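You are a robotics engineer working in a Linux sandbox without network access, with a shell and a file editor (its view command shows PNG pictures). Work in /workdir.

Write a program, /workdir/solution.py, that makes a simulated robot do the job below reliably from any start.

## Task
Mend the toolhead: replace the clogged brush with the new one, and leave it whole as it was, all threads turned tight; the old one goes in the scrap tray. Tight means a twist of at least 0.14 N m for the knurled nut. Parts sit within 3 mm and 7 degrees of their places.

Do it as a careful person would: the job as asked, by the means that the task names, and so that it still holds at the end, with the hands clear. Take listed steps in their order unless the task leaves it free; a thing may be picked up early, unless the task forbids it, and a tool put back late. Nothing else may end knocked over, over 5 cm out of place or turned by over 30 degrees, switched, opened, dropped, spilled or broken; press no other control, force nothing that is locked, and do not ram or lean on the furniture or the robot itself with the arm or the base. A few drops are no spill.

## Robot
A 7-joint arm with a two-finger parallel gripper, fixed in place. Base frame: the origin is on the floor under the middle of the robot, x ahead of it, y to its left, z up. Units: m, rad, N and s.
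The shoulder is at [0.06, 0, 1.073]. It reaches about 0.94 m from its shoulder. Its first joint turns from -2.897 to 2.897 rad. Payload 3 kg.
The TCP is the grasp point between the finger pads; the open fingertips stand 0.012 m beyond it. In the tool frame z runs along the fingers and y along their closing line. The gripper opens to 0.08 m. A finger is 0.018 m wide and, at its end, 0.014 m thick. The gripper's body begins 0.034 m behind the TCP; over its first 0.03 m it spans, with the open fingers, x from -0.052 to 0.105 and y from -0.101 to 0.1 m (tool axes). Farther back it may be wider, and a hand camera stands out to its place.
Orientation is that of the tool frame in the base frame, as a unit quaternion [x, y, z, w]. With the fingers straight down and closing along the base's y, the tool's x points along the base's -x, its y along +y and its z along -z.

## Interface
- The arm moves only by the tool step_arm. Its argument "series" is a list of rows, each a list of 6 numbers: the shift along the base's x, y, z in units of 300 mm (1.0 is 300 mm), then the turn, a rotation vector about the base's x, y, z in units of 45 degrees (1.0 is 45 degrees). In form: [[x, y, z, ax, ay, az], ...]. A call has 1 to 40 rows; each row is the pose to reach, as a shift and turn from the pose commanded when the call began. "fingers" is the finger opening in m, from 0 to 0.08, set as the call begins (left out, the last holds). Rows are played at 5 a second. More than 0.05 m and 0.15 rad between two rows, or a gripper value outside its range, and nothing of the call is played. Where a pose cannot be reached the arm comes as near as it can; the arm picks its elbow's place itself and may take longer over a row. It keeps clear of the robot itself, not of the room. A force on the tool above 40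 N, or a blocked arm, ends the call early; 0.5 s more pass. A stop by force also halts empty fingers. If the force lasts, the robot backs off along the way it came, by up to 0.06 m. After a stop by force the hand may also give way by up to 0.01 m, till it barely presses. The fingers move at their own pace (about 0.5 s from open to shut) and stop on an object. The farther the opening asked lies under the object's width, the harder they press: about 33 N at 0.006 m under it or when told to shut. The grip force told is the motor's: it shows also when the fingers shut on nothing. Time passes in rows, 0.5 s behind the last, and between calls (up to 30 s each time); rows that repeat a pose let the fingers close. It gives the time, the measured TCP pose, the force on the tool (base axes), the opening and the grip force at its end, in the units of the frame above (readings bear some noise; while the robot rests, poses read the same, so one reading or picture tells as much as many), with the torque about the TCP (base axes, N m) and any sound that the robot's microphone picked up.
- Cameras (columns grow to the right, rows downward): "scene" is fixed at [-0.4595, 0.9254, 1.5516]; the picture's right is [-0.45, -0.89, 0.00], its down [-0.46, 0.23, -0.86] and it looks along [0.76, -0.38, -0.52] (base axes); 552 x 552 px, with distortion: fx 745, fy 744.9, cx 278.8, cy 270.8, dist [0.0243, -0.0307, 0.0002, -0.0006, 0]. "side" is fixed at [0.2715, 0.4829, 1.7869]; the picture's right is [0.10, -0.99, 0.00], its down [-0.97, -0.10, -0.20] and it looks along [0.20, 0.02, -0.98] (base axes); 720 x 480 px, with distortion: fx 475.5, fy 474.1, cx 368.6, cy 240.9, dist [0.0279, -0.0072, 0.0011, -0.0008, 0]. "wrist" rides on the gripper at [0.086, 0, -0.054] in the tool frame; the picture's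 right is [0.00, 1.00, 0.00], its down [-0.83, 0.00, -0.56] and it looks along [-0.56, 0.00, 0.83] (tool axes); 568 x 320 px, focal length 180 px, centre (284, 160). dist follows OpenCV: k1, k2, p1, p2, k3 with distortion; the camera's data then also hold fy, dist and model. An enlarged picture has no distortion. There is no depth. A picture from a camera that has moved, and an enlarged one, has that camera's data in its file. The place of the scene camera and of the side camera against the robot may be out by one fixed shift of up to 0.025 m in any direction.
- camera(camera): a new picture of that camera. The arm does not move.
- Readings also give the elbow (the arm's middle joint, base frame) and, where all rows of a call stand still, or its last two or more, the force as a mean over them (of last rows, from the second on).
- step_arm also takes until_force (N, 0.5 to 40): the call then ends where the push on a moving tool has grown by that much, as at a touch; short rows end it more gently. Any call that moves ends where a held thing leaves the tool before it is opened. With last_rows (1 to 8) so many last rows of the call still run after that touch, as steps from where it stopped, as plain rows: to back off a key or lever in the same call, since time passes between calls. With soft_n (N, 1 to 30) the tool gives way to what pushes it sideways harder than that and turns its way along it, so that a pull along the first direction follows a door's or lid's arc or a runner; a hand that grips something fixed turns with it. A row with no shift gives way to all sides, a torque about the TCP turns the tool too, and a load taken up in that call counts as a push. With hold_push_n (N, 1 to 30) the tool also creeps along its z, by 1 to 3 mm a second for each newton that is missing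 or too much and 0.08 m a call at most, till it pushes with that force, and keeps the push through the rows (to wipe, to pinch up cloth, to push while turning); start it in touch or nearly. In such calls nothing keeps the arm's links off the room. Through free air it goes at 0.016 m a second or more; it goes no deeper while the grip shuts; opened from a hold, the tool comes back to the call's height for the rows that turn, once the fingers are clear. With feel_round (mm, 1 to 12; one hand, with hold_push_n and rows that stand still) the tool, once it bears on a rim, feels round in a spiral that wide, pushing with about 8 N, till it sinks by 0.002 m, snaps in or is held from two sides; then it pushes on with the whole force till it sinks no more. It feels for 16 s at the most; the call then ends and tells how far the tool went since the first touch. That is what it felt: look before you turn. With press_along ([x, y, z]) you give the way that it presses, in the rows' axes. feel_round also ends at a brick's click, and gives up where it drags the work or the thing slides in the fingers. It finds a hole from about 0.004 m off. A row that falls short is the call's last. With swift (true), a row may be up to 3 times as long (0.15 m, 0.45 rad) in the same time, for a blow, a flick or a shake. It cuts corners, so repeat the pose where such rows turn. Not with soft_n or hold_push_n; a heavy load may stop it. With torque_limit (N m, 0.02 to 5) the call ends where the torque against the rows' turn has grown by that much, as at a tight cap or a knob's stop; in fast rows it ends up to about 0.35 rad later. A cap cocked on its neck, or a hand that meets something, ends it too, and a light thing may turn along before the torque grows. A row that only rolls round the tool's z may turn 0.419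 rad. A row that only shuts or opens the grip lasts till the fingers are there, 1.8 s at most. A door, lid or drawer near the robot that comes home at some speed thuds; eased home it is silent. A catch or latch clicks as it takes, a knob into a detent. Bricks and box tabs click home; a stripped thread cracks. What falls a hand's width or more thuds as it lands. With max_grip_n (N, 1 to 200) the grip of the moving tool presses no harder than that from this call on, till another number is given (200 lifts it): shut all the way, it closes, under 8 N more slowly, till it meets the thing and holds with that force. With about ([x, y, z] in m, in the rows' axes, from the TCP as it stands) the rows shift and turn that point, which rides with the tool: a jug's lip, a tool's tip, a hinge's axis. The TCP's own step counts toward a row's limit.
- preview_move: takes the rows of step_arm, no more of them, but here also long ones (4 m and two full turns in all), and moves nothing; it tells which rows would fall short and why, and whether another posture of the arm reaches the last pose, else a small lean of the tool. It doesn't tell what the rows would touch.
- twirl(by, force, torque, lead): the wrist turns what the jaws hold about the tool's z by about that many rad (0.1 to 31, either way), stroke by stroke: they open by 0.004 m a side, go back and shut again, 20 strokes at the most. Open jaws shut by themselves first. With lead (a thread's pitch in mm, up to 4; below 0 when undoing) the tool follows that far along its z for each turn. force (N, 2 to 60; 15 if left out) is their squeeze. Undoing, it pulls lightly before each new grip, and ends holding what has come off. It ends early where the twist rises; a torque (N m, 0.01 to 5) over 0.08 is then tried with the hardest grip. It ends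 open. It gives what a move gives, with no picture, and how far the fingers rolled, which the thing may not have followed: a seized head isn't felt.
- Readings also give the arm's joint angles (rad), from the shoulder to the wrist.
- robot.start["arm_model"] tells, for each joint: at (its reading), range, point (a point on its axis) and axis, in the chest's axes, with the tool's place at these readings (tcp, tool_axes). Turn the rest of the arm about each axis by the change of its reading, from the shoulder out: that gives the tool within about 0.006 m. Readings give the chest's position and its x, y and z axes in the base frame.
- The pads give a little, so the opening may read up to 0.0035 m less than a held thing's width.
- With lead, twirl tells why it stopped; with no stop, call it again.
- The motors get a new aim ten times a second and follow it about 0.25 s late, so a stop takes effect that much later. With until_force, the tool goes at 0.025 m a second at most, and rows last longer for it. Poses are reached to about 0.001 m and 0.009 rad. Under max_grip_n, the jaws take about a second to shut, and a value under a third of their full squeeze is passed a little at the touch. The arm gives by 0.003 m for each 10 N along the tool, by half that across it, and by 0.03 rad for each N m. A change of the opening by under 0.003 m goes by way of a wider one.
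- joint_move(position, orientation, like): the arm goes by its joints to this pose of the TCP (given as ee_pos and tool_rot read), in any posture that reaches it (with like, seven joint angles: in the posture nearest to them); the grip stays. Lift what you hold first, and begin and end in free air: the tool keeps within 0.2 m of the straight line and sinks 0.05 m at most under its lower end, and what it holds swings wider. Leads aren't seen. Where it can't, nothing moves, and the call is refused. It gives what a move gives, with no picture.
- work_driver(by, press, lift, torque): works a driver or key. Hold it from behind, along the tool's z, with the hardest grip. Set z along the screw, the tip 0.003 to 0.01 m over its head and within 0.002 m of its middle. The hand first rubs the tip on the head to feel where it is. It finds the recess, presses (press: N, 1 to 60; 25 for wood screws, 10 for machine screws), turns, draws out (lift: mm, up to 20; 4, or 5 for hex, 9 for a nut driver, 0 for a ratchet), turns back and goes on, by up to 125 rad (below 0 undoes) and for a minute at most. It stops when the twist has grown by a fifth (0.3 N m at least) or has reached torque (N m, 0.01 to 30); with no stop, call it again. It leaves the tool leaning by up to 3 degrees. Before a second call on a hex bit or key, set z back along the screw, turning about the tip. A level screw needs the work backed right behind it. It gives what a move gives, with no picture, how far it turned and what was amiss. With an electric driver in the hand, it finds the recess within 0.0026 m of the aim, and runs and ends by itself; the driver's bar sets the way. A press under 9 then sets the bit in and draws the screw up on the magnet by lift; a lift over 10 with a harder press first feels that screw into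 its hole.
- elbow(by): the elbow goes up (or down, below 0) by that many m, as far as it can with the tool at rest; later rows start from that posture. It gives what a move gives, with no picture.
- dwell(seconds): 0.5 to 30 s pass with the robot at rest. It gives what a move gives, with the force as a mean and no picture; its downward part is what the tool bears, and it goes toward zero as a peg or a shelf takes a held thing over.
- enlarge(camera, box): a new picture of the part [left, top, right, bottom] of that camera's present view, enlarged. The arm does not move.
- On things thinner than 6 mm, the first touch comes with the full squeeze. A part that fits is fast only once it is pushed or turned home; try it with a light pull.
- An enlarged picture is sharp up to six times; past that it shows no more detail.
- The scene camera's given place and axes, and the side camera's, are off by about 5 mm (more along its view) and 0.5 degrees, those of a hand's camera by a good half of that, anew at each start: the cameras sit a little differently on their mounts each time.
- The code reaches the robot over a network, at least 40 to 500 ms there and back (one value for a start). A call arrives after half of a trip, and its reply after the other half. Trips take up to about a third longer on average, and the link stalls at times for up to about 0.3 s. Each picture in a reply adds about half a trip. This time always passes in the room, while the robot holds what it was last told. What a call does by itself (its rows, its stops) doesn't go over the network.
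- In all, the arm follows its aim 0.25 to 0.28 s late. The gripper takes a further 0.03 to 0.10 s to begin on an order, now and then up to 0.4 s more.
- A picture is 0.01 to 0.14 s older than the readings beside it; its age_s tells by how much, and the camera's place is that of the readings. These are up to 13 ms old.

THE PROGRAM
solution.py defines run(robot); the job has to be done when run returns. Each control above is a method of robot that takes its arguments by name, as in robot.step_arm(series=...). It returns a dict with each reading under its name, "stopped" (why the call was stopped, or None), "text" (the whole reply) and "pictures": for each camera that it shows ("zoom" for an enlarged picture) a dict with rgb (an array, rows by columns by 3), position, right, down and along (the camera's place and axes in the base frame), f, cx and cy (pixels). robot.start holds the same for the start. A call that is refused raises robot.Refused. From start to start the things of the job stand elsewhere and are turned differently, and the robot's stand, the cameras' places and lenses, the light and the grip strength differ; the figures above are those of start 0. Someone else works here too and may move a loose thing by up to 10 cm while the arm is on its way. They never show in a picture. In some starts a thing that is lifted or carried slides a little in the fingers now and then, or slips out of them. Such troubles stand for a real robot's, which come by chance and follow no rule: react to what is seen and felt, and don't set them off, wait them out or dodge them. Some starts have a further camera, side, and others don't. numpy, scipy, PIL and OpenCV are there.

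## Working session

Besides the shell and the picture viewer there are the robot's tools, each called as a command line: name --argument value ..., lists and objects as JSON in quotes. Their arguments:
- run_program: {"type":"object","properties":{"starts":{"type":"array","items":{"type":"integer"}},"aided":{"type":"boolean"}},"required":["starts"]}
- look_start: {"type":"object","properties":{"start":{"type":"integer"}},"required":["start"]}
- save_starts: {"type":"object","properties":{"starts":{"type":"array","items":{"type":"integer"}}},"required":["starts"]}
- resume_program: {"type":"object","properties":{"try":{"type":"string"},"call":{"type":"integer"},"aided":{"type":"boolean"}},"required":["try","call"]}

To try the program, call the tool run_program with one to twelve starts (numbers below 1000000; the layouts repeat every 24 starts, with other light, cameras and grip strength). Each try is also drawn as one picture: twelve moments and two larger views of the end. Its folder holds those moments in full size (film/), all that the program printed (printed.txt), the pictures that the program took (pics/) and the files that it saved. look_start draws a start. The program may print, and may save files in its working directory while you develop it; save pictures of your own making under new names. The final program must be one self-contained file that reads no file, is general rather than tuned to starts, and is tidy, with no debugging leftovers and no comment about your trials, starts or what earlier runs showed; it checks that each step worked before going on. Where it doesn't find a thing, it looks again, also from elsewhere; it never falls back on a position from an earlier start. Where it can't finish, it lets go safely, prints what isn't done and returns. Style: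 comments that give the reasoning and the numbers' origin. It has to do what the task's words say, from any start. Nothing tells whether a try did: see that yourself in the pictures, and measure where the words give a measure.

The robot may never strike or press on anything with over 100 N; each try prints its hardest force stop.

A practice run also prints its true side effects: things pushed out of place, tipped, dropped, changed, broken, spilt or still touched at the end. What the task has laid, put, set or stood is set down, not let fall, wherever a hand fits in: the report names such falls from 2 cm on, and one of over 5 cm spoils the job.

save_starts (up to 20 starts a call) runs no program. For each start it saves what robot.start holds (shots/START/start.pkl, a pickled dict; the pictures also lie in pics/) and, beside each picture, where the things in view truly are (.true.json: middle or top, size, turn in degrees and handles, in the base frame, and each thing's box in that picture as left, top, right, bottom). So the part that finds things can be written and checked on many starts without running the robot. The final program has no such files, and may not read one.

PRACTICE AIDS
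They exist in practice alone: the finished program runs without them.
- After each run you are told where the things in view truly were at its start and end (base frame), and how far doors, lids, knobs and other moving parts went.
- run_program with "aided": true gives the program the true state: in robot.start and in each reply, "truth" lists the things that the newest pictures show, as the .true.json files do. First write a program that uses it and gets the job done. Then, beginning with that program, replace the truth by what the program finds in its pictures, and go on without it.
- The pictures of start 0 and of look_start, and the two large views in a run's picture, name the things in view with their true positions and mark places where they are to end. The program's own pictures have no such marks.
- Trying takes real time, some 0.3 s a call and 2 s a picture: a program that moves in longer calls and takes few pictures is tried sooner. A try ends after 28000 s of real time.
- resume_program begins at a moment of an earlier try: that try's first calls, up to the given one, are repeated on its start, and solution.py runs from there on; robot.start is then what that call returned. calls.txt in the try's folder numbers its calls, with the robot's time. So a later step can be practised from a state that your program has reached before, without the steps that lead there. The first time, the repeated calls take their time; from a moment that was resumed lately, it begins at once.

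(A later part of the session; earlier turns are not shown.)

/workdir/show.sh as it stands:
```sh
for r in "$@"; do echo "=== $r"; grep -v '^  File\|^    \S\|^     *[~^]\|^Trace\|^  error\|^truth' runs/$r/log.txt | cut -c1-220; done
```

run_program --starts '[127,134,135,136,137,138,139,140,141,142,143,144]' --aided true

```text
start 127: the program ran to its end; ended at 1000 s after 458 calls; force stops 0; side effects: none; picture: runs/038_start127/film.png
truly, at the start (base frame, m): new brush middle [0.579, 0.628, 0.806], turned -23.0 degrees; knurled nut middle [0.58, 0.509, 0.834], turned -45.0 degrees; storage cap middle [0.58, 0.509, 0.849], turned -45.0 degrees; clogged brush middle [0.58, 0.509, 0.832], turned -45.0 degrees; scrap tray top [0.743, 0.33, 0.744], turned -34.0 degrees
truly, at the end (base frame, m): new brush middle [0.51, 0.415, 0.749], turned 72.0 degrees; rubber buffer middle [0.505, 0.417, 0.75], turned 73.0 degrees; brass sleeve middle [0.488, 0.421, 0.75], turned 72.0 degrees; knurled nut middle [0.346, 0.549, 0.762], turned -102.0 degrees; storage cap middle [0.339, 0.685, 0.794], turned -60.0 degrees; clogged brush middle [0.742, 0.333, 0.752], turned 47.0 degrees; scrap tray top [0.743, 0.33, 0.744], turned -34.0 degrees; scrap tray middle [0.743, 0.33, 0.755], turned -34.0 degrees; toolhead body middle [0.58, 0.509, 0.783], turned -45.0 degrees
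END | Trouble: a part slipped from the fingers | Trouble: the fingers missed the new brush | Stopping: the sleeve is nowhere to be seen | Not done: the new brush is not fitted; the buffer is not fitted; the sleeve is not fitted;

start 134: the program ran to its end; ended at 1352 s after 553 calls; force stops 0; side effects: new brush on the floor; pen buffer on the floor; pen sleeve on the floor; picture: runs/038_start134/film.png
truly, at the start (base frame, m): new brush middle [0.438, 0.748, 0.806], turned -25.0 degrees; knurled nut middle [0.544, 0.615, 0.834], turned -45.0 degrees; storage cap middle [0.544, 0.615, 0.849], turned -45.0 degrees; clogged brush middle [0.544, 0.615, 0.832], turned -45.0 degrees; scrap tray top [0.641, 0.416, 0.744], turned -32.0 degrees
truly, at the end (base frame, m): new brush middle [0.115, 0.664, 0.009], turned 126.0 degrees; knurled nut middle [0.4, 0.615, 0.762], turned 171.0 degrees; storage cap middle [0.787, 0.286, 0.794], turned -64.0 degrees; clogged brush middle [0.639, 0.421, 0.752], turned 76.0 degrees; scrap tray top [0.642, 0.417, 0.744], turned -32.0 degrees; brush block middle [0.404, 0.765, 0.766], turned -23.0 degrees; toolhead body middle [0.544, 0.615, 0.783], turned -45.0 degrees
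END | Trouble: a part slipped from the fingers | Trouble: the new brush is not where it was put | Stopping: the new brush is nowhere to be seen | Not done: the new brush is not fitted; the buffer is not fitted; the sleeve is not fitted;

start 135: the program ran to its end; ended at 943 s after 399 calls; force stops 0; side effects: none; picture: runs/038_start135/film.png
truly, at the start (base frame, m): new brush middle [0.64, 0.248, 0.806], turned -113.0 degrees; knurled nut middle [0.72, 0.05, 0.834], turned -90.0 degrees; storage cap middle [0.72, 0.05, 0.849], turned -90.0 degrees; clogged brush middle [0.72, 0.05, 0.832], turned -90.0 degrees; scrap tray top [0.687, -0.28, 0.744], turned -112.0 degrees
truly, at the end (base frame, m): new brush middle [0.595, -0.077, 0.749], turned 44.0 degrees; rubber buffer middle [0.593, -0.075, 0.75], turned 49.0 degrees; brass sleeve middle [0.56, -0.047, 0.75], turned -138.0 degrees; knurled nut middle [0.759, 0.184, 0.762], turned 136.0 degrees; storage cap middle [0.79, -0.15, 0.794], turned -106.0 degrees; clogged brush middle [0.687, -0.281, 0.752], turned 171.0 degrees; scrap tray top [0.687, -0.279, 0.744], turned -112.0 degrees; scrap tray middle [0.687, -0.279, 0.755], turned -112.0 degrees
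END | Trouble: a part slipped from the fingers | Trouble: the new brush is not where it was put | Stopping: the sleeve is nowhere to be seen | Not done: the new brush is not fitted; the buffer is not fitted; the sleeve is not fitted;

start 136: the program ran to its end; ended at 682 s after 317 calls; force stops 0; side effects: none; picture: runs/038_start136/film.png
truly, at the start (base frame, m): new brush middle [0.216, 0.773, 0.806], turned -56.0 degrees; knurled nut middle [0.403, 0.615, 0.834], turned -45.0 degrees; storage cap middle [0.403, 0.615, 0.849], turned -45.0 degrees; clogged brush middle [0.403, 0.615, 0.832], turned -45.0 degrees; scrap tray top [0.629, 0.474, 0.744], turned -38.0 degrees
truly, at the end (base frame, m): new brush middle [0.272, 0.613, 0.749], turned -8.0 degrees; rubber buffer middle [0.272, 0.611, 0.75], turned -7.0 degrees; brass sleeve middle [0.264, 0.565, 0.75], turned -13.0 degrees; knurled nut middle [0.44, 0.48, 0.762], turned 174.0 degrees; storage cap middle [0.705, 0.3, 0.794], turned -71.0 degrees; clogged brush middle [0.626, 0.476, 0.752], turned 72.0 degrees; scrap tray top [0.629, 0.474, 0.744], turned -38.0 degrees; toolhead body middle [0.402, 0.615, 0.783], turned -45.0 degrees; scrap tray middle [0.629, 0.474, 0.755], turned -38.0 degrees; leaflet middle [0.575, 0.888, 0.873], turned -29.0 degrees; brush block middle [0.197, 0.803, 0.766], turned -56.0 degrees
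END | Trouble: a part slipped from the fingers | Stopping: the sleeve is nowhere to be seen | Not done: the new brush is not fitted; the buffer is not fitted; the sleeve is not fitted;

start 137: the program ran to its end; ended at 849 s after 336 calls; force stops 0; side effects: none; picture: runs/038_start137/film.png
truly, at the start (base frame, m): new brush middle [0.39, 0.667, 0.806], turned -60.0 degrees; knurled nut middle [0.438, 0.58, 0.834], turned -45.0 degrees; storage cap middle [0.438, 0.58, 0.849], turned -45.0 degrees; clogged brush middle [0.438, 0.58, 0.832], turned -45.0 degrees; scrap tray top [0.685, 0.407, 0.744], turned -80.0 degrees
truly, at the end (base frame, m): new brush middle [0.434, 0.644, 0.753], turned -55.0 degrees; rubber buffer middle [0.436, 0.645, 0.754], turned -54.0 degrees; brass sleeve middle [0.442, 0.65, 0.751], turned -54.0 degrees; knurled nut middle [0.5, 0.455, 0.762], turned 180.0 degrees; storage cap middle [0.75, 0.23, 0.794], turned -74.0 degrees; clogged brush middle [0.686, 0.412, 0.752], turned 43.0 degrees; scrap tray top [0.685, 0.406, 0.744], turned -80.0 degrees; brush block middle [0.373, 0.698, 0.766], turned -60.0 degrees; toolhead body middle [0.439, 0.58, 0.783], turned -45.0 degrees; leaflet middle [0.695, 0.775, 0.873], turned -36.0 degrees
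END | Trouble: a part slipped from the fingers | Stopping: the sleeve is nowhere to be seen | Not done: the new brush is not fitted; the buffer is not fitted; the sleeve is not fitted;

start 138: the program ran to its end; ended at 987 s after 448 calls; force stops 0; side effects: none; picture: runs/038_start138/film.png
truly, at the start (base frame, m): new brush middle [0.282, 0.663, 0.806], turned -7.0 degrees; knurled nut middle [0.474, 0.544, 0.834], turned -45.0 degrees; storage cap middle [0.474, 0.544, 0.849], turned -45.0 degrees; clogged brush middle [0.474, 0.544, 0.832], turned -45.0 degrees; scrap tray top [0.736, 0.365, 0.744], turned -63.0 degrees
truly, at the end (base frame, m): new brush middle [0.36, 0.466, 0.749], turned 93.0 degrees; rubber buffer middle [0.352, 0.465, 0.75], turned -90.0 degrees; brass sleeve middle [0.332, 0.465, 0.751], turned -86.0 degrees; knurled nut middle [0.559, 0.434, 0.762], turned 141.0 degrees; storage cap middle [0.785, 0.179, 0.794], turned -74.0 degrees; clogged brush middle [0.734, 0.367, 0.752], turned 57.0 degrees; scrap tray top [0.736, 0.365, 0.744], turned -63.0 degrees; scrap tray middle [0.736, 0.365, 0.755], turned -63.0 degrees; toolhead body middle [0.474, 0.545, 0.783], turned -45.0 degrees; leaflet middle [0.619, 0.785, 0.873], turned -30.0 degrees
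END | Trouble: a part slipped from the fingers | Trouble: the fingers missed the new brush | Stopping: the sleeve is nowhere to be seen | Not done: the new brush is not fitted; the buffer is not fitted; the sleeve is not fitted;

start 139: the program ran to its end; ended at 890 s after 382 calls; force stops 0; side effects: none; picture: runs/038_start139/film.png
truly, at the start (base frame, m): new brush middle [0.314, 0.57, 0.806], turned -43.0 degrees; knurled nut middle [0.438, 0.509, 0.834], turned -45.0 degrees; storage cap middle [0.438, 0.509, 0.849], turned -45.0 degrees; clogged brush middle [0.438, 0.509, 0.832], turned -45.0 degrees; scrap tray top [0.713, 0.325, 0.744], turned -30.0 degrees; toolhead body middle [0.438, 0.509, 0.783], turned -45.0 degrees; brush block middle [0.288, 0.594, 0.766], turned -43.0 degrees
truly, at the end (base frame, m): new brush middle [0.384, 0.52, 0.77], turned -72.0 degrees; rubber buffer middle [0.385, 0.519, 0.77], turned 75.0 degrees; brass sleeve middle [0.393, 0.513, 0.777], turned 75.0 degrees; knurled nut middle [0.535, 0.405, 0.762], turned 139.0 degrees; storage cap middle [0.171, 0.683, 0.762], turned 9.0 degrees; clogged brush middle [0.711, 0.327, 0.752], turned 62.0 degrees; scrap tray top [0.714, 0.325, 0.744], turned -30.0 degrees; toolhead body middle [0.439, 0.509, 0.783], turned -45.0 degrees; scrap tray middle [0.714, 0.325, 0.755], turned -30.0 degrees; leaflet middle [0.557, 0.734, 0.873], turned -35.0 degrees; brush block middle [0.288, 0.594, 0.766], turned -43.0 degrees
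END | Trouble: a part slipped from the fingers | Trouble: a part slipped from the fingers | Stopping: the sleeve is nowhere to be seen | Not done: the new brush is not fitted; the buffer is not fitted; the sleeve is not fitted;

start 140: the program ran to its end; ended at 1041 s after 455 calls; force stops 0; side effects: none; picture: runs/038_start140/film.png
truly, at the start (base frame, m): new brush middle [0.106, 0.726, 0.806], turned -82.0 degrees; knurled nut middle [0.191, 0.615, 0.834], turned -45.0 degrees; storage cap middle [0.191, 0.615, 0.849], turned -45.0 degrees; clogged brush middle [0.191, 0.615, 0.832], turned -45.0 degrees; scrap tray top [0.488, 0.514, 0.744], turned -15.0 degrees; scrap tray middle [0.488, 0.514, 0.755], turned -15.0 degrees; toolhead body middle [0.191, 0.615, 0.783], turned -45.0 degrees
truly, at the end (base frame, m): new brush middle [0.238, 0.425, 0.75], turned 88.0 degrees; rubber buffer middle [0.209, 0.426, 0.751], turned 87.0 degrees; brass sleeve middle [0.183, 0.426, 0.752], turned -79.0 degrees; knurled nut middle [0.341, 0.625, 0.762], turned 169.0 degrees; storage cap middle [0.495, 0.32, 0.794], turned -77.0 degrees; clogged brush middle [0.487, 0.519, 0.752], turned 60.0 degrees; scrap tray top [0.488, 0.516, 0.744], turned -15.0 degrees; scrap tray middle [0.488, 0.516, 0.755], turned -15.0 degrees
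END | Trouble: a part slipped from the fingers | Trouble: the hand met something on its way down | Trouble: the hand met something on its way down | Trouble: the new brush is not where it should be | Stopping: the sleeve is nowhere to be seen | Not done: the new brush is not fitted; the buffer is not fitted; the sleeve is not fitted;

start 141: the program ran to its end; ended at 1225 s after 654 calls; force stops 0; side effects: none; picture: runs/038_start141/film.png
truly, at the start (base frame, m): new brush middle [0.456, 0.651, 0.806], turned -35.0 degrees; knurled nut middle [0.474, 0.544, 0.834], turned -45.0 degrees; storage cap middle [0.474, 0.544, 0.849], turned -45.0 degrees; clogged brush middle [0.474, 0.544, 0.832], turned -45.0 degrees; scrap tray top [0.697, 0.371, 0.744], turned -33.0 degrees
truly, at the end (base frame, m): new brush middle [0.473, 0.545, 0.832], turned -31.0 degrees; knurled nut middle [0.474, 0.545, 0.834], turned -8.0 degrees; storage cap middle [0.474, 0.545, 0.849], turned -64.0 degrees; clogged brush middle [0.695, 0.373, 0.752], turned 46.0 degrees; scrap tray top [0.697, 0.373, 0.744], turned -33.0 degrees; scrap tray middle [0.697, 0.373, 0.755], turned -33.0 degrees; toolhead body middle [0.474, 0.545, 0.783], turned -45.0 degrees; leaflet middle [0.768, 0.68, 0.873], turned -24.0 degrees; brush block middle [0.428, 0.671, 0.766], turned -35.0 degrees
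END | Trouble: the buffer is not where it was put | Trouble: the fingers missed the sleeve | The toolhead is mended, and the old brush is in the tray.

start 142: the program ran to its end; ended at 1041 s after 571 calls; force stops 0; side effects: none; picture: runs/038_start142/film.png
truly, at the start (base frame, m): new brush middle [0.314, 0.578, 0.806], turned -11.0 degrees; knurled nut middle [0.438, 0.509, 0.834], turned -45.0 degrees; storage cap middle [0.438, 0.509, 0.849], turned -45.0 degrees; clogged brush middle [0.438, 0.509, 0.832], turned -45.0 degrees; scrap tray top [0.66, 0.311, 0.744], turned -34.0 degrees; brush block middle [0.28, 0.585, 0.766], turned -11.0 degrees; toolhead body middle [0.438, 0.509, 0.783], turned -45.0 degrees; leaflet middle [0.588, 0.677, 0.873], turned -47.0 degrees
truly, at the end (base frame, m): new brush middle [0.439, 0.508, 0.832], turned -74.0 degrees; knurled nut middle [0.438, 0.509, 0.834], turned -8.0 degrees; storage cap middle [0.438, 0.509, 0.849], turned -55.0 degrees; clogged brush middle [0.658, 0.309, 0.752], turned 83.0 degrees; scrap tray top [0.66, 0.312, 0.744], turned -34.0 degrees; scrap tray middle [0.66, 0.312, 0.755], turned -34.0 degrees; toolhead body middle [0.438, 0.509, 0.783], turned -45.0 degrees; leaflet middle [0.588, 0.677, 0.873], turned -47.0 degrees
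END | Trouble: the buffer is not where it was put | The toolhead is mended, and the old brush is in the tray.

start 143: the program ran to its end; ended at 1284 s after 607 calls; force stops 0; side effects: none; picture: runs/038_start143/film.png
truly, at the start (base frame, m): new brush middle [0.297, 0.706, 0.806], turned -46.0 degrees; knurled nut middle [0.438, 0.651, 0.834], turned -45.0 degrees; storage cap middle [0.438, 0.651, 0.849], turned -45.0 degrees; clogged brush middle [0.438, 0.651, 0.832], turned -45.0 degrees; scrap tray top [0.653, 0.494, 0.744], turned -33.0 degrees; scrap tray middle [0.653, 0.494, 0.755], turned -33.0 degrees
truly, at the end (base frame, m): new brush middle [0.437, 0.65, 0.832], turned -47.0 degrees; knurled nut middle [0.438, 0.65, 0.834], turned -3.0 degrees; storage cap middle [0.438, 0.65, 0.849], turned -66.0 degrees; clogged brush middle [0.652, 0.497, 0.752], turned 65.0 degrees; scrap tray top [0.653, 0.494, 0.744], turned -33.0 degrees; scrap tray middle [0.653, 0.494, 0.755], turned -33.0 degrees; toolhead body middle [0.438, 0.65, 0.783], turned -45.0 degrees
END | Trouble: the buffer is not where it was put | The toolhead is mended, and the old brush is in the tray.

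start 144: the program ran to its end; ended at 1334 s after 646 calls; force stops 0; side effects: none; picture: runs/038_start144/film.png
truly, at the start (base frame, m): new brush middle [0.364, 0.485, 0.806], turned -29.0 degrees; knurled nut middle [0.474, 0.474, 0.834], turned -45.0 degrees; storage cap middle [0.474, 0.474, 0.849], turned -45.0 degrees; clogged brush middle [0.474, 0.474, 0.832], turned -45.0 degrees; scrap tray top [0.754, 0.394, 0.744], turned -15.0 degrees; brush block middle [0.333, 0.502, 0.766], turned -29.0 degrees
truly, at the end (base frame, m): new brush middle [0.473, 0.474, 0.832], turned -97.0 degrees; knurled nut middle [0.474, 0.474, 0.834], turned -9.0 degrees; storage cap middle [0.474, 0.474, 0.849], turned -54.0 degrees; clogged brush middle [0.751, 0.394, 0.752], turned 100.0 degrees; scrap tray top [0.755, 0.395, 0.744], turned -15.0 degrees; scrap tray middle [0.755, 0.395, 0.755], turned -15.0 degrees; toolhead body middle [0.474, 0.474, 0.783], turned -45.0 degrees; leaflet middle [0.563, 0.721, 0.873], turned -54.0 degrees; brush block middle [0.333, 0.502, 0.766], turned -29.0 degrees
END | Trouble: the buffer is not where it was put | Trouble: the sleeve is not where it should be | The toolhead is mended, and the old brush is in the tray.
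```

```bash
cd /workdir && for s in 127 134 135 136; do bash show.sh 038_start$s | sed -n '/=== /p;/INJECTED/,$p' | grep -v "best cost\|elbow\|dwell\|TOUCH\|glance\|on_floor.*\[\]\|on_posts.*\[\]" | cut -c1-170 | head -40; done
```

```text
=== 038_start127
   #260 INJECTED DROP at [0.5491, 0.5427, 1.0221]
Trouble: a part slipped from the fingers
== find new brush call 265 t 501 real 927 cpu 60 lost ['new brush', 'buffer', 'sleeve']
  #270 on_floor new brush r=0.200 [([0.474, 0.548, 0.749], 'err [ 2.7 -2.8  0.1] tilt 96/91'), ([0.749, 0.398, 0.756], 'err [ 277.7 -152.8    7.4] tilt 105/91')]
  #276 on_floor new brush r=0.018 [([0.472, 0.548, 0.749], 'err [ 0.7 -2.8  0.1] tilt 96/91')]
  #276 locate new brush ok sup 0.76 [0.98 0.52] d=[ -49.2  -46.1 -171.6] err [ 0.5  0.8 -0.1] tilt 93/91
== take new brush call 276 t 531 real 990 cpu 78 
  #279 at [0.455  0.5841 0.7532] yaw 66 (rel 10) tilt 0 slack 0.087
  #280 measure new brush ok sup 0.88  d=[ 0.3 -0.3  0. ] err [ 0.3  0.2 -0.1] tilt 93/91
  #296 shut ['new brush', 'buffer', 'sleeve'] w 0.0056 [0.0986 0.     0.0018] [-1.    0.    0.04]
== lay_handy new brush call 304 t 579 real 1024 cpu 80 
  #305 held new brush sup 0.97 dfoot=[ 7.4 -0.2 -1.1] swing -0.006 side -0.000 err [ 0.9 -0.5 -0.5] tilt 93/90
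  #311 at [0.468  0.4143 0.7651] yaw 167 (rel 122) tilt -13 slack 0.187
  #312 held new brush sup 0.95 dfoot=[ 0.1 -0.1  0. ] swing 0.004 side -0.000 err [ 1.   0.3 -1. ] tilt 80/77
  #325 measure new brush ok sup 0.79  d=[-1.2  0.9 -0. ] err [1.4 0.1 0.1] tilt 96/91
== take new brush call 325 t 620 real 1103 cpu 93 
  #327 at [0.4761 0.4188 0.7532] yaw 164 (rel 119) tilt 0 slack 0.200
  #328 measure new brush ok sup 0.77  d=[ 0.2 -0.6 -0. ] err [ 1.7 -0.   0.1] tilt 96/91
Trouble: the fingers missed the new brush
== find new brush call 352 t 656 real 1132 cpu 94 lost ['new brush', 'buffer', 'sleeve']
  #357 on_floor new brush r=0.200 [([0.738, 0.266, 0.756], 'err [ 228.3 -148.5    7.4] tilt 105/91'), ([0.698, 0.296, 0.753], 'err [ 188.3 -118.5    4.1] tilt 96/91'), ([
  #361 on_floor new brush r=0.018 [([0.72, 0.282, 0.753], 'err [ 210.3 -132.5    4.1] tilt 96/91'), ([0.746, 0.258, 0.756], 'err [ 236.3 -156.5    7.4] tilt 105/91')]
  #361 locate new brush NO sup 0.44  d=[ 203.5 -139.    -1. ] err [ 211.1 -128.5   -1.8] tilt 97/91
  #361 locate new brush NO sup 0.31 [0.69 0.  ] d=[ 200.2 -139.8    4.4] err [ 211.2 -124.6    4.3] tilt 97/91
  #366 on_floor new brush r=0.018 [([0.69, 0.298, 0.756], 'err [ 180.3 -116.5    7.4] tilt 75/91')]
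  #366 locate new brush NO sup 0.38 [0.31 0.  ] d=[ 83.5 -61.5 -12.5] err [ 184.6 -125.    13.1] tilt 72/91
  #366 locate new brush NO sup 0.37  d=[ 76.9 -53.6 -18.7] err [ 180.3 -115.4    5.1] tilt 74/91
  #370 on_floor new brush r=0.018 [([0.766, 0.378, 0.76], 'err [256.3 -36.5  11.4] tilt 105/91')]
  #370 locate new brush NO sup 0.37  d=[140.9  21.8  19.7] err [251.8 -29.9  12. ] tilt 104/91
  #370 locate new brush NO sup 0.25 [0.85 0.  ] d=[141.5  26.5  15.8] err [248.  -31.3   6. ] tilt 106/91
  #375 on_floor new brush r=0.420 [([0.778, 0.376, 0.756], 'err [268.3 -38.5   7.4] tilt 105/91'), ([0.708, 0.286, 0.749], 'err [ 198.3 -128.5    0.1] tilt 96/91'), ([0.5
  #379 on_floor new brush r=0.018 [([0.778, 0.374, 0.756], 'err [268.3 -40.5   7.4] tilt 105/91')]
  #379 locate new brush NO sup 0.38  d=[254.9 -42.6   8.8] err [263.6 -32.9   0.7] tilt 104/91
  #379 locate new brush NO sup 0.29 [0.79 0.  ] d=[262.  -55.5  15.8] err [270.6 -47.    5.8] tilt 106/91
  #385 on_floor new brush r=0.018 [([0.69, 0.298, 0.756], 'err [ 180.3 -116.5    7.4] tilt 75/91'), ([0.72, 0.28, 0.753], 'err [ 210.3 -134.5    4.1] tilt 96/91')]
  #385 locate new brush NO sup 0.38  d=[ 77.1 -58.5 -20.6] err [ 183.  -117.6    2. ] tilt 75/91
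  #385 locate new brush NO sup 0.36 [0.3 0. ] d=[ 82.8 -61.1 -12.9] err [ 183.5 -124.7   13.2] tilt 72/91
  #391 on_floor new brush r=0.018 [([0.512, 0.414, 0.749], 'err [ 2.3 -0.5  0.1] tilt 96/91')]
  #391 locate new brush ok sup 0.63  d=[ 0.8  2.4 -4.7] err [ 1.7  0.7 -1.8] tilt 94/91
=== 038_start134
   #326 INJECTED DROP at [0.4636, 0.6858, 1.0253]
Trouble: a part slipped from the fingers
== find new brush call 331 t 579 real 1042 cpu 71 lost ['new brush', 'buffer', 'sleeve']
  #336 on_floor new brush r=0.200 [([0.513, 0.716, 0.752], 'err [ 3.1 -1.1  2.7] tilt 96/91'), ([0.283, 0.591, 0.759], 'err [-226.9 -126.1    9.9] tilt 75/91')]
  #340 on_floor new brush r=0.018 [([0.507, 0.718, 0.752], 'err [-2.9  0.9  2.7] tilt 96/91')]
  #340 locate new brush ok sup 0.68  d=[  -8.     1.  -168.7] err [-2.2  1.   2.4] tilt 96/91
== find sleeve call 340 t 612 real 1127 cpu 93 lost ['buffer', 'sleeve']
  #345 on_posts sleeve [([0.51, 0.719, 0.751], 'err [-28.2 -10.8   1.2] tilt 96/90')]
  #350 locate sleeve NO sup 0.95 [0.] d=[  41.9   30.1 -242.9] err [-27.5 -10.9   3.3] tilt 93/90
  #357 on_posts sleeve [([0.51, 0.719, 0.751], 'err [-28.2 -10.8   1.2] tilt 96/90')]
  #361 locate sleeve NO sup 0.95 [0.] d=[  42.1   30.2 -243.1] err [-27.3 -10.8   3.1] tilt 93/90
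  #361 on_floor sleeve r=0.420 [([0.538, 0.731, 0.753], 'err [0.4 1.3 2.8] tilt 90/90')]
  #366 on_floor sleeve r=0.018 [([0.538, 0.731, 0.753], 'err [0.4 1.3 2.8] tilt 90/90')]
  #366 locate sleeve ok sup 0.81 [0.37] d=[  68.5   42.6 -243.6] err [-0.9  1.6  3.1] tilt 89/90
== find buffer call 366 t 689 real 1199 cpu 106 lost ['buffer']
  #370 on_posts buffer [([0.51, 0.719, 0.751], 'err [-2.2  1.2  1.2] tilt 96/90'), ([0.527, 0.726, 0.753], 'err [14.5  8.   2.8] tilt 89/90'), ([0.644, 0.419, 0.755], 'er
  #375 locate buffer ok sup 0.94 [0.87] d=[  42.    30.1 -231. ] err [-1.5  1.1  3.1] tilt 93/90
== take new brush call 375 t 714 real 1226 cpu 110 
  #378 at [0.4765 0.6996 0.7576] yaw 82 (rel 23) tilt -14 slack 0.020
  #379 measure new brush ok sup 0.79  d=[-0.8 -0.4  0. ] err [-1.7 -1.8  2.4] tilt 96/91
  #396 shut ['new brush', 'buffer', 'sleeve'] w 0.0040 [ 0.0237  0.     -0.007 ] [-0.94  0.    0.35]
== lay_handy new brush call 404 t 755 real 1265 cpu 111 
  #405 held new brush sup 0.89 dfoot=[-9.2  0.  -8.9] swing -0.024 side 0.001 err [-1.8 -7.3 10.7] tilt 97/89
  #410 at [0.2649 0.7163 0.7676] yaw 182 (rel 108) tilt -32 slack 0.007
  #411 held new brush sup 0.91 dfoot=[-0.2 -0.2 -0.4] swing -0.018 side 0.004 err [10.2  0.8  7.9] tilt 81/72
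   #421 step_arm p=[0.2651, 0.7158, 0.7661] w=0.0312/0.1 F=[0.06, 0.1, -0.15]  {'heard': 'thud, thud, thud'}
  #424 measure new brush NO sup 0.02  d=[  6.2 -19.7  -0. ] err [116.3  38.1 742.7] tilt 96/91
Trouble: the new brush is not where it was put
== find new brush call 428 t 809 real 1376 cpu 131 lost ['new brush', 'buffer', 'sleeve']
  #434 on_floor new brush r=0.200 [([0.146, 0.712, 0.759], 'err [ 31.1  48.2 749.9] tilt 105/91'), ([0.106, 0.752, 0.759], 'err [ -8.9  88.2 749.9] tilt 105/91'), ([0.241
  #445 on_floor new brush r=0.018 [([0.1, 0.764, 0.752], 'err [-14.9 100.2 742.7] tilt 96/91')]
  #445 locate new brush NO sup 0.46  d=[-223.7   81.    -1.7] err [ -6.8  93.8 740.9] tilt 96/91
  #445 locate new brush NO sup 0.41 [0.01 0.  ] d=[-230.9   86.9    0.2] err [-13.5 100.1 743. ] tilt 96/91
  #455 on_floor new brush r=0.420 [([0.701, 0.452, 0.752], 'err [ 586.1 -211.8  742.7] tilt 96/91'), ([0.616, 0.357, 0.759], 'err [ 501.1 -306.8  749.9] tilt 75/91'), ([0
  #461 on_floor new brush r=0.018 [([0.685, 0.452, 0.763], 'err [ 570.1 -211.8  753.9] tilt 105/91')]
  #461 locate new brush NO sup 0.35  d=[ 455.5 -298.8   11.9] err [ 577.  -210.7  750.9] tilt 100/91
  #461 locate new brush NO sup 0.28 [0.75 0.  ] d=[ 453.6 -299.    14.5] err [ 574.2 -214.8  747.5] tilt 106/91
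  #465 on_floor new brush r=0.018 [([0.612, 0.373, 0.763], 'err [ 497.1 -290.8  753.9] tilt 105/91')]
  #465 locate new brush NO sup 0.45  d=[ 369.  -375.1   16. ] err [ 495.1 -283.2  749.5] tilt 105/91
=== 038_start135
   #259 INJECTED DROP at [0.6607, 0.1991, 1.0209]
Trouble: a part slipped from the fingers
== find new brush call 264 t 542 real 946 cpu 61 lost ['new brush', 'buffer', 'sleeve']
  #268 on_floor new brush r=0.200 [([0.612, 0.125, 0.749], 'err [-3.1  1.9  0.1] tilt 96/91'), ([0.517, 0.015, 0.756], 'err [ -98.1 -108.1    7.3] tilt 75/91')]
  #273 on_floor new brush r=0.018 [([0.616, 0.123, 0.749], 'err [ 0.9 -0.1  0.1] tilt 96/91')]
  #273 locate new brush ok sup 0.55 [0.86 0.47] d=[   6.4 -109.  -170.4] err [ 1.4  0.6 -1.4] tilt 94/91
== take new brush call 273 t 568 real 1005 cpu 77 
  #276 at [0.5857 0.1429 0.7532] yaw 19 (rel 4) tilt 0 slack 0.245
  #277 measure new brush ok sup 0.86  d=[-0.2  0.5 -0. ] err [ 0.7  0.2 -1.4] tilt 94/91
  #294 shut ['new brush', 'buffer', 'sleeve'] w 0.0217 [-0.0616 -0.0756  0.0014] [0.63 0.77 0.07]
== lay_handy new brush call 302 t 620 real 1039 cpu 78 
  #303 held new brush sup 0.24 dfoot=[-0.3  0.3  0.6] swing -0.006 side 0.771 err [ 21.1 -32.9  11.1] tilt 94/72
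  #307 at [ 0.5787 -0.0645  0.7641] yaw -6 (rel 1) tilt 15 slack 0.217
  #308 held new brush sup 0.03 dfoot=[ 0.1 -0.1  0.2] swing -0.002 side 0.772 err [ 16.1 -54.2   5.5] tilt 84/59
  #322 measure new brush NO sup 0.24  d=[ 9.8 10.8  0. ] err [ 13.  -27.2   0.1] tilt 96/91
Trouble: the new brush is not where it was put
== find new brush call 326 t 667 real 1108 cpu 90 lost ['new brush', 'buffer', 'sleeve']
  #331 on_floor new brush r=0.200 [([0.623, -0.281, 0.756], 'err [  28.  -204.3    7.3] tilt 105/91'), ([0.743, -0.311, 0.756], 'err [ 148.  -234.3    7.3] tilt 105/91'),
  #337 on_floor new brush r=0.018 [([0.625, -0.281, 0.756], 'err [  30.  -204.3    7.3] tilt 75/91')]
  #337 locate new brush NO sup 0.52  d=[ -26.6 -175.8  -20.8] err [  33.5 -203.2    1.5] tilt 75/91
  #337 locate new brush NO sup 0.36 [0.09 0.  ] d=[ -29.6 -170.2  -21. ] err [  28.6 -197.     1.3] tilt 76/91
  #341 on_floor new brush r=0.018 [([0.741, -0.301, 0.749], 'err [ 146.  -224.3    0.1] tilt 96/91')]
  #341 locate new brush NO sup 0.32  d=[119.6 -90.8   3.9] err [ 140.9 -232.3    4. ] tilt 96/91
  #341 locate new brush NO sup 0.27 [0.55 0.  ] d=[122.5 -88.5  -5.7] err [ 147.1 -231.    -6.8] tilt 97/91
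  #346 on_floor new brush r=0.018 [([0.726, -0.193, 0.756], 'err [ 131.  -116.3    7.3] tilt 105/91')]
  #346 locate new brush NO sup 0.30  d=[ 31.5 -16.8  14.7] err [ 132.1 -115.4    5.3] tilt 105/91
  #346 locate new brush NO sup 0.27 [0.69 0.  ] d=[ 31.7 -14.1  13.1] err [ 130.1 -119.4    3.5] tilt 106/91
  #352 on_floor new brush r=0.420 [([0.623, -0.286, 0.749], 'err [  28.  -209.3    0.1] tilt 96/91'), ([0.738, -0.301, 0.756], 'err [ 143.  -224.3    7.3] tilt 105/91'), 
  #357 on_floor new brush r=0.018 [([0.619, -0.296, 0.756], 'err [  24.  -219.3    7.3] tilt 105/91'), ([0.633, -0.268, 0.76], 'err [  38.  -191.3   11.3] tilt 105/91')]
  #357 locate new brush ok sup 0.54  d=[ -36.3 -180.7   13.2] err [  31.5 -211.2    3.5] tilt 106/91
== find sleeve call 357 t 812 real 1356 cpu 176 lost ['buffer', 'sleeve']
  #363 on_floor sleeve r=0.200 [([0.555, -0.048, 0.75], 'err [-4.6 -0.8  0.2] tilt 90/90')]
  #369 on_floor sleeve r=0.018 [([0.561, -0.046, 0.75], 'err [1.4 1.2 0.2] tilt 90/90')]
  #369 locate sleeve NO sup 0.42 [0.45] d=[-45.1  58.3   8.7] err [0.3 5.7 6.9] tilt 90/90
  #375 on_floor sleeve r=0.420 [([0.555, -0.048, 0.75], 'err [-4.6 -0.8  0.2] tilt 90/90')]
  #386 on_floor sleeve r=0.420 [([0.562, -0.042, 0.75], 'err [2.2 4.8 0.2] tilt 90/90')]
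<run_path>.Hopeless: the sleeve is nowhere to be seen
Stopping: the sleeve is nowhere to be seen
Not done: the new brush is not fitted; the buffer is not fitted; the sleeve is not fitted; the nut is not fitted; the cap is not fitted
=== 038_start136
   #250 INJECTED DROP at [0.2892, 0.6988, 1.0228]
Trouble: a part slipped from the fingers
== find new brush call 255 t 495 real 924 cpu 55 lost ['new brush', 'buffer', 'sleeve']
  #260 on_floor new brush r=0.200 [([0.275, 0.619, 0.757], 'err [3.4 6.1 8.2] tilt 105/91')]
  #264 on_floor new brush r=0.018 [([0.271, 0.613, 0.75], 'err [-0.6  0.1  1. ] tilt 96/91')]
  #264 locate new brush ok sup 0.59  d=[ -10.2  -23.5 -171.8] err [ 2.   1.7 -3.1] tilt 96/91
== find sleeve call 264 t 522 real 962 cpu 70 lost ['buffer', 'sleeve']
  #270 on_posts sleeve [([0.274, 0.61, 0.745], 'err [ 9.6 45.4 -4.5] tilt 96/90')]
  #274 locate sleeve NO sup 0.91 [0.] d=[ -18.   -82.5 -244.2] err [ 7.5 45.6 -0.5] tilt 92/90
  #274 on_floor sleeve r=0.200 [([0.265, 0.564, 0.751], 'err [ 1.2 -1.1  1.1] tilt 90/90')]
  #278 on_floor sleeve r=0.018 [([0.265, 0.566, 0.746], 'err [ 1.2  0.9 -3.6] tilt 0/90')]
  #278 locate sleeve NO sup 0.51 [0.37] d=[ -25.8 -134.5 -253.3] err [ 0.6 -0.5 -3.6] tilt 2/90
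  #283 on_posts sleeve [([0.274, 0.61, 0.745], 'err [ 9.6 45.4 -4.5] tilt 96/90')]
  #288 locate sleeve NO sup 0.89 [0.] d=[ -18.1  -82.5 -243.9] err [ 7.4 45.6 -0.3] tilt 92/90
  #288 on_floor sleeve r=0.420 [([0.26, 0.564, 0.751], 'err [-3.8 -1.1  1.1] tilt 90/90')]
  #299 on_floor sleeve r=0.420 [([0.268, 0.562, 0.746], 'err [ 3.7 -2.9 -3.6] tilt 0/90')]
  #304 on_floor sleeve r=0.018 [([0.264, 0.564, 0.746], 'err [-0.3 -0.9 -3.6] tilt 0/90')]
  #304 locate sleeve NO sup 0.50 [0.37] d=[ -26.3 -134.3 -253.2] err [ 0.2 -0.4 -3.5] tilt 3/90
<run_path>.Hopeless: the sleeve is nowhere to be seen
Stopping: the sleeve is nowhere to be seen
Not done: the new brush is not fitted; the buffer is not fitted; the sleeve is not fitted; the nut is not fitted; the cap is not fitted
real 1136.707450389862
```

```bash
cd /workdir && for s in 137 138 139 140; do bash show.sh 038_start$s | sed -n '/=== /p;/INJECTED/,$p' | grep -v "best cost\|elbow\|dwell\|TOUCH\|glance\|on_floor.*\[\]\|on_posts.*\[\]\|on_floor new\|locate new brush NO\|Not done\|Hopeless\|^real" | cut -c1-150 | head -32; done;  bash show.sh 038_start127 | sed -n '/#391 locate/,$p' | grep -v "best cost\|glance\|\[\]" | cut -c1-150 | head -14
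```

```text
=== 038_start137
   #241 INJECTED DROP at [0.4151, 0.6233, 1.0224]
Trouble: a part slipped from the fingers
== find new brush call 246 t 542 real 952 cpu 60 lost ['new brush', 'buffer', 'sleeve']
  #254 locate new brush ok sup 0.55  d=[ 198.7 -139.  -150.8] err [ 192.4 -216.8    2.9] tilt 106/96
== find sleeve call 254 t 571 real 1023 cpu 77 lost ['buffer', 'sleeve']
  #258 on_floor sleeve r=0.200 [([0.35, 0.709, 0.803], 'err [-91.9  58.9  52. ] tilt 90/95'), ([0.365, 0.659, 0.758], 'err [-76.9   8.9   7.4] tilt 0/
  #262 on_floor sleeve r=0.018 [([0.358, 0.693, 0.803], 'err [-83.9  42.9  52. ] tilt 90/95')]
  #262 locate sleeve NO sup 0.26 [0.53] d=[ -66.1   70.8 -193.7] err [-87.9  47.7  48.5] tilt 90/95
  #266 on_floor sleeve r=0.018 [([0.363, 0.661, 0.751], 'err [-78.9  10.9   0. ] tilt 90/95'), ([0.383, 0.643, 0.803], 'err [-58.9  -7.1  52. ] tilt 9
  #266 locate sleeve NO sup 0.00 [1.] d=[ -49.1   35.1 -238.2] err [-70.9  11.9   4. ] tilt 90/95
  #270 on_floor sleeve r=0.018 [([0.382, 0.648, 0.803], 'err [-59.9  -2.1  52. ] tilt 90/95')]
  #270 locate sleeve NO sup 0.35 [0.55] d=[ -37.2   19.4 -193.8] err [-59.   -3.8  48.6] tilt 88/95
  #275 on_floor sleeve r=0.420 [([0.375, 0.724, 0.803], 'err [-66.9  73.9  52. ] tilt 90/95'), ([0.37, 0.754, 0.751], 'err [-71.9 103.9   0. ] tilt 90
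  #280 on_floor sleeve r=0.018 [([0.367, 0.714, 0.803], 'err [-74.9  63.9  52. ] tilt 90/95')]
  #280 locate sleeve NO sup 0.28 [0.6] d=[ -53.5   90.8 -193.8] err [-75.4  67.8  48.4] tilt 90/95
  #284 on_floor sleeve r=0.018 [([0.354, 0.738, 0.803], 'err [-87.9  87.9  52. ] tilt 90/95')]
  #284 locate sleeve NO sup 0.34 [0.64] d=[ -62.9  106.7 -196.3] err [-84.7  83.5  45.6] tilt 93/95
  #288 on_floor sleeve r=0.018 [([0.4, 0.657, 0.803], 'err [-41.9   6.9  52. ] tilt 90/95')]
  #288 locate sleeve NO sup 0.43 [0.46] d=[ -11.6   26.  -194.1] err [-33.4   2.9  48.2] tilt 89/95
  #300 on_floor sleeve r=0.420 [([0.368, 0.708, 0.803], 'err [-74.1  57.6  52. ] tilt 90/95'), ([0.348, 0.748, 0.803], 'err [-94.1  97.6  52. ] tilt 9
  #305 on_floor sleeve r=0.018 [([0.358, 0.696, 0.803], 'err [-84.1  45.6  52. ] tilt 90/95'), ([0.38, 0.722, 0.803], 'err [-62.1  71.6  52. ] tilt 90
  #305 locate sleeve NO sup 0.25 [0.59] d=[ -65.8   71.2 -195.8] err [-87.7  48.1  46.3] tilt 91/95
  #310 on_floor sleeve r=0.018 [([0.358, 0.73, 0.803], 'err [-84.1  79.6  52. ] tilt 90/95')]
  #310 locate sleeve NO sup 0.30 [0.6] d=[ -63.3  105.9 -197. ] err [-85.   82.7  45.2] tilt 90/95
  #320 on_floor sleeve r=0.420 [([0.367, 0.725, 0.803], 'err [-74.6  75.3  52. ] tilt 90/95'), ([0.397, 0.7, 0.803], 'err [-44.6  50.3  52. ] tilt 90/
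  #325 on_floor sleeve r=0.018 [([0.383, 0.686, 0.803], 'err [-58.6  36.3  52. ] tilt 90/95')]
  #325 locate sleeve NO sup 0.34 [0.57] d=[ -30.4   58.2 -196.4] err [-52.2  35.1  45.5] tilt 92/95
  #329 on_floor sleeve r=0.018 [([0.394, 0.67, 0.803], 'err [-47.6  20.3  52. ] tilt 90/95')]
  #329 locate sleeve NO sup 0.32 [0.66] d=[ -28.7   44.9 -194.1] err [-50.1  20.9  48.2] tilt 90/95
  #334 on_floor sleeve r=0.018 [([0.408, 0.671, 0.803], 'err [-33.6  21.3  52. ] tilt 90/95')]
  #334 locate sleeve NO sup 0.59 [0.33] d=[  -6.9   39.5 -195.2] err [-28.7  16.3  47.2] tilt 88/95
=== 038_start138
   #259 INJECTED DROP at [0.3543, 0.6174, 1.0227]
Trouble: a part slipped from the fingers
== find new brush call 264 t 524 real 944 cpu 70 lost ['new brush', 'buffer', 'sleeve']
  #274 locate new brush ok sup 0.62  d=[  -3.2  -85.3 -172.6] err [-2.   0.1 -2.8] tilt 95/91
== find sleeve call 274 t 552 real 1004 cpu 88 lost ['buffer', 'sleeve']
  #278 on_posts sleeve [([0.385, 0.592, 0.746], 'err [-12.9 -16.6  -4.5] tilt 95/90')]
  #283 locate sleeve NO sup 0.91 [0.] d=[  29.1  -31.2 -244.2] err [-11.8 -18.1  -0.2] tilt 89/90
  #283 on_floor sleeve r=0.200 [([0.399, 0.612, 0.746], 'err [ 0.9  3.3 -3.9] tilt 0/90')]
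  #287 on_floor sleeve r=0.018 [([0.399, 0.608, 0.751], 'err [ 0.9 -0.7  0.8] tilt 90/90')]
  #287 locate sleeve ok sup 0.75 [0.5] d=[  41.2  -13.6 -244.8] err [-0.1 -0.2 -0.8] tilt 88/90
== find buffer call 287 t 601 real 1057 cpu 96 lost ['buffer']
  #291 on_posts buffer [([0.385, 0.592, 0.746], 'err [-0.9  1.4 -4.5] tilt 95/90'), ([0.392, 0.598, 0.749], 'err [ 6.1  7.3 -1.2] tilt 88/90'), ([0.73
  #296 locate buffer ok sup 0.92 [0.97] d=[  29.   -31.1 -232.5] err [ 0.2  0.  -0.5] tilt 89/90
== take new brush call 296 t 628 real 1085 cpu 101 
  #299 at [0.3954 0.6107 0.7538] yaw 61 (rel -1) tilt 0 slack 0.096
  #300 measure new brush ok sup 0.78  d=[-1.3  0.7 -0. ] err [-0.7 -0.7 -2.8] tilt 95/91
  #319 shut ['new brush', 'buffer', 'sleeve'] w 0.0049 [ 0.0255 -0.      0.003 ] [-1.    0.    0.08]
== lay_handy new brush call 327 t 674 real 1129 cpu 103 
  #328 held new brush sup 0.62 dfoot=[ 0.2 -0.2 -0.1] swing -0.007 side 0.000 err [-0.5 -2.3 -3.9] tilt 95/91
  #331 at [0.3964 0.466  0.7561] yaw 182 (rel 128) tilt -15 slack 0.183
  #332 held new brush sup 0.84 dfoot=[-2.   0.3  2.2] swing 0.201 side 0.000 err [ 2.1 -0.4  6.3] tilt 68/76
  #346 measure new brush ok sup 0.72  d=[ 2.8  0.7 -0. ] err [2.8 0.1 0.7] tilt 96/91
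== take new brush call 346 t 724 real 1224 cpu 123 
  #348 at [0.3239 0.4651 0.7566] yaw 182 (rel 121) tilt 46 slack 0.288
  #349 measure new brush ok sup 0.69  d=[-2.5 -0.3 -0. ] err [ 0.3 -0.8  0.7] tilt 96/91
Trouble: the fingers missed the new brush
== find new brush call 372 t 764 real 1253 cpu 125 lost ['new brush', 'buffer', 'sleeve']
  #381 locate new brush ok sup 0.62  d=[ 0.5  0.6 -5.8] err [ 0.6 -0.6 -1.8] tilt 93/91
== find sleeve call 381 t 790 real 1292 cpu 138 lost ['buffer', 'sleeve']
  #386 on_posts sleeve [([0.352, 0.465, 0.747], 'err [20.2  0.  -4.3] tilt 93/90')]
  #392 locate sleeve NO sup 0.85 [0.02] d=[6.4 0.8 0.7] err [20.1  0.1 -1.6] tilt 90/90
=== 038_start139
   #264 INJECTED DROP at [0.3499, 0.551, 1.0227]
Trouble: a part slipped from the fingers
== find new brush call 269 t 530 real 974 cpu 72 lost ['new brush', 'buffer', 'sleeve']
  #328 locate new brush ok sup 0.59  d=[ -11.6    3.1 -183.4] err [  4.1   1.8 -11.3] tilt 72/63
== find sleeve call 328 t 743 real 1288 cpu 161 lost ['buffer', 'sleeve']
  #334 on_posts sleeve [([0.433, 0.492, 0.776], 'err [ 39.6 -21.1  -1.2] tilt 72/61')]
  #339 locate sleeve NO sup 0.58 [0.] d=[  76.6  -62.4 -224.8] err [ 37.6 -28.6  -6.4] tilt 71/61
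  #355 on_posts sleeve [([0.414, 0.505, 0.769], 'err [20.7 -8.4 -8.5] tilt 72/61')]
  #360 locate sleeve NO sup 0.51 [0.03] d=[  51.4  -51.1 -232.6] err [ 14.4 -13.1 -14.6] tilt 74/61
  #364 on_posts sleeve [([0.433, 0.492, 0.776], 'err [ 39.6 -21.1  -1.2] tilt 72/61')]
  #368 locate sleeve NO sup 0.59 [0.] d=[  73.9  -60.7 -221.6] err [ 35.  -27.   -3.7] tilt 75/61
  #368 on_floor sleeve r=0.200 [([0.387, 0.519, 0.754], 'err [ -6.4   6.4 -23.2] tilt 90/61')]
  #373 on_floor sleeve r=0.018 [([0.385, 0.517, 0.754], 'err [ -8.4   4.4 -23.2] tilt 90/61')]
  #373 locate sleeve NO sup 0.61 [0.18] d=[  36.3  -45.5 -235.6] err [ -1.9  -3.6 -18.6] tilt 84/61
  #380 on_floor sleeve r=0.420 [([0.387, 0.519, 0.754], 'err [ -6.4   6.4 -23.2] tilt 90/61')]
Stopping: the sleeve is nowhere to be seen
=== 038_start140
   #246 INJECTED DROP at [0.1651, 0.6481, 1.0225]
Trouble: a part slipped from the fingers
== find new brush call 251 t 535 real 955 cpu 60 lost ['new brush', 'buffer', 'sleeve']
  #261 locate new brush ok sup 0.67  d=[ -58.1   22.4 -168.7] err [-1.1 -1.8 -1. ] tilt 96/91
== find sleeve call 261 t 564 real 1024 cpu 77 lost ['buffer', 'sleeve']
  #271 on_posts sleeve [([0.171, 0.726, 0.745], 'err [-14.   -8.7  -4.6] tilt 96/90')]
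  #275 locate sleeve NO sup 0.87 [0.] d=[   2.7   74.6 -243. ] err [-12.1  -9.7  -0.3] tilt 95/90
  #275 on_floor sleeve r=0.420 [([0.185, 0.733, 0.751], 'err [ 0.2 -2.3  0.6] tilt 90/90')]
  #281 on_floor sleeve r=0.018 [([0.185, 0.733, 0.751], 'err [ 0.2 -2.3  0.6] tilt 90/90')]
  #281 locate sleeve ok sup 0.81 [0.44] d=[  13.7   84.5 -243.7] err [-0.6 -0.9 -0.8] tilt 92/90
== find buffer call 281 t 634 real 1090 cpu 89 lost ['buffer']
  #287 on_posts buffer [([0.173, 0.73, 0.75], 'err [-0.9  3.1 -0.4] tilt 92/90'), ([0.486, 0.518, 0.753], 'err [ 311.6 -208.9    3.2] tilt 96/90'), ([
  #292 locate buffer ok sup 0.93 [0.95] d=[   3.4   75.6 -231.3] err [-0.2 -1.1 -0.2] tilt 90/90
== take new brush call 292 t 663 real 1115 cpu 92 
  #294 at [0.1258 0.6861 0.7536] yaw 42 (rel -43) tilt 0 slack 0.103
  #295 measure new brush ok sup 0.83  d=[-2.8  2.1  0. ] err [-1.4 -2.7 -1. ] tilt 96/91
Trouble: the hand met something on its way down
== take new brush call 313 t 695 real 1140 cpu 93 
  #315 at [0.124  0.687  0.7554] yaw 38 (rel -47) tilt 14 slack 0.068
  #316 measure new brush ok sup 0.88  d=[ 0.5 -0.2 -0. ] err [-1.2 -2.4 -1. ] tilt 96/91
Trouble: the hand met something on its way down
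== take new brush call 336 t 730 real 1169 cpu 96 
  #340 at [0.1244 0.687  0.7554] yaw 90 (rel 5) tilt -14 slack 0.144
  #341 measure new brush ok sup 0.86  d=[ 1.2 -2.  -0. ] err [-1.3 -2.8 -1. ] tilt 96/91
  #356 shut ['new brush', 'buffer', 'sleeve'] w 0.0050 [ 0.0237 -0.     -0.0055] [-0.94  0.    0.35]
== lay_handy new brush call 364 t 775 real 1212 cpu 99 
  #365 held new brush sup 0.89 dfoot=[-0.4  0.5 -0.8] swing -0.002 side -0.001 err [-0.9 -3.9 -2.1] tilt 96/89
  #369 at [0.2922 0.4257 0.7627] yaw 180 (rel 119) tilt -30 slack 0.244
  #370 held new brush sup 0.89 dfoot=[-0.6 -0.4 -1.2] swing -0.024 side -0.002 err [ 1.8 -1.  -2.6] tilt 82/74
  #384 measure new brush ok sup 0.71  d=[-13.4  -8.1   0. ] err [ 3.9 -1.2 -0.5] tilt 96/89
== take new brush call 384 t 824 real 1304 cpu 114 
  #391 locate new brush ok sup 0.63  d=[ 0.8  2.4 -4.7] err [ 1.7  0.7 -1.8] tilt 94/91
== find sleeve call 391 t 810 real 1359 cpu 165 lost ['buffer', 'sleeve']
  #397 on_posts sleeve [([0.508, 0.417, 0.747], 'err [19.6 -3.8 -3.1] tilt 94/90')]
  #402 locate sleeve NO sup 0.87 [0.05] d=[10.3  8.   1.9] err [18.3 -4.3 -0.2] tilt 93/90
  #402 on_floor sleeve r=0.200 [([0.486, 0.417, 0.75], 'err [-1.5 -4.2  0.2] tilt 90/90')]
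  #407 on_floor sleeve r=0.018 [([0.486, 0.419, 0.75], 'err [-1.5 -2.2  0.2] tilt 90/90')]
  #407 locate sleeve NO sup 0.54 [0.36] d=[-13.5   3.7   6. ] err [ 1.7 -4.9  4.1] tilt 91/90
  #413 on_posts sleeve [([0.508, 0.417, 0.747], 'err [19.6 -3.8 -3.1] tilt 94/90')]
  #417 locate sleeve NO sup 0.85 [0.04] d=[10.3  8.   2.5] err [18.2 -4.4  0.6] tilt 92/90
  #417 on_floor sleeve r=0.420 [([0.486, 0.417, 0.75], 'err [-1.5 -4.2  0.2] tilt 90/90')]
  #422 on_floor sleeve r=0.200 [([0.487, 0.641, 0.758], 'err [ -0.9 219.7   7.6] tilt 0/90')]
  #433 on_posts sleeve [([0.508, 0.417, 0.747], 'err [19.6 -3.8 -3.1] tilt 94/90')]
  #439 locate sleeve NO sup 0.83 [0.04] d=[10.1  8.2  2.5] err [18.  -4.2  0.6] tilt 91/90
  #439 on_floor sleeve r=0.420 [([0.492, 0.416, 0.746], 'err [ 4.1 -5.3 -4.4] tilt 0/90')]
```

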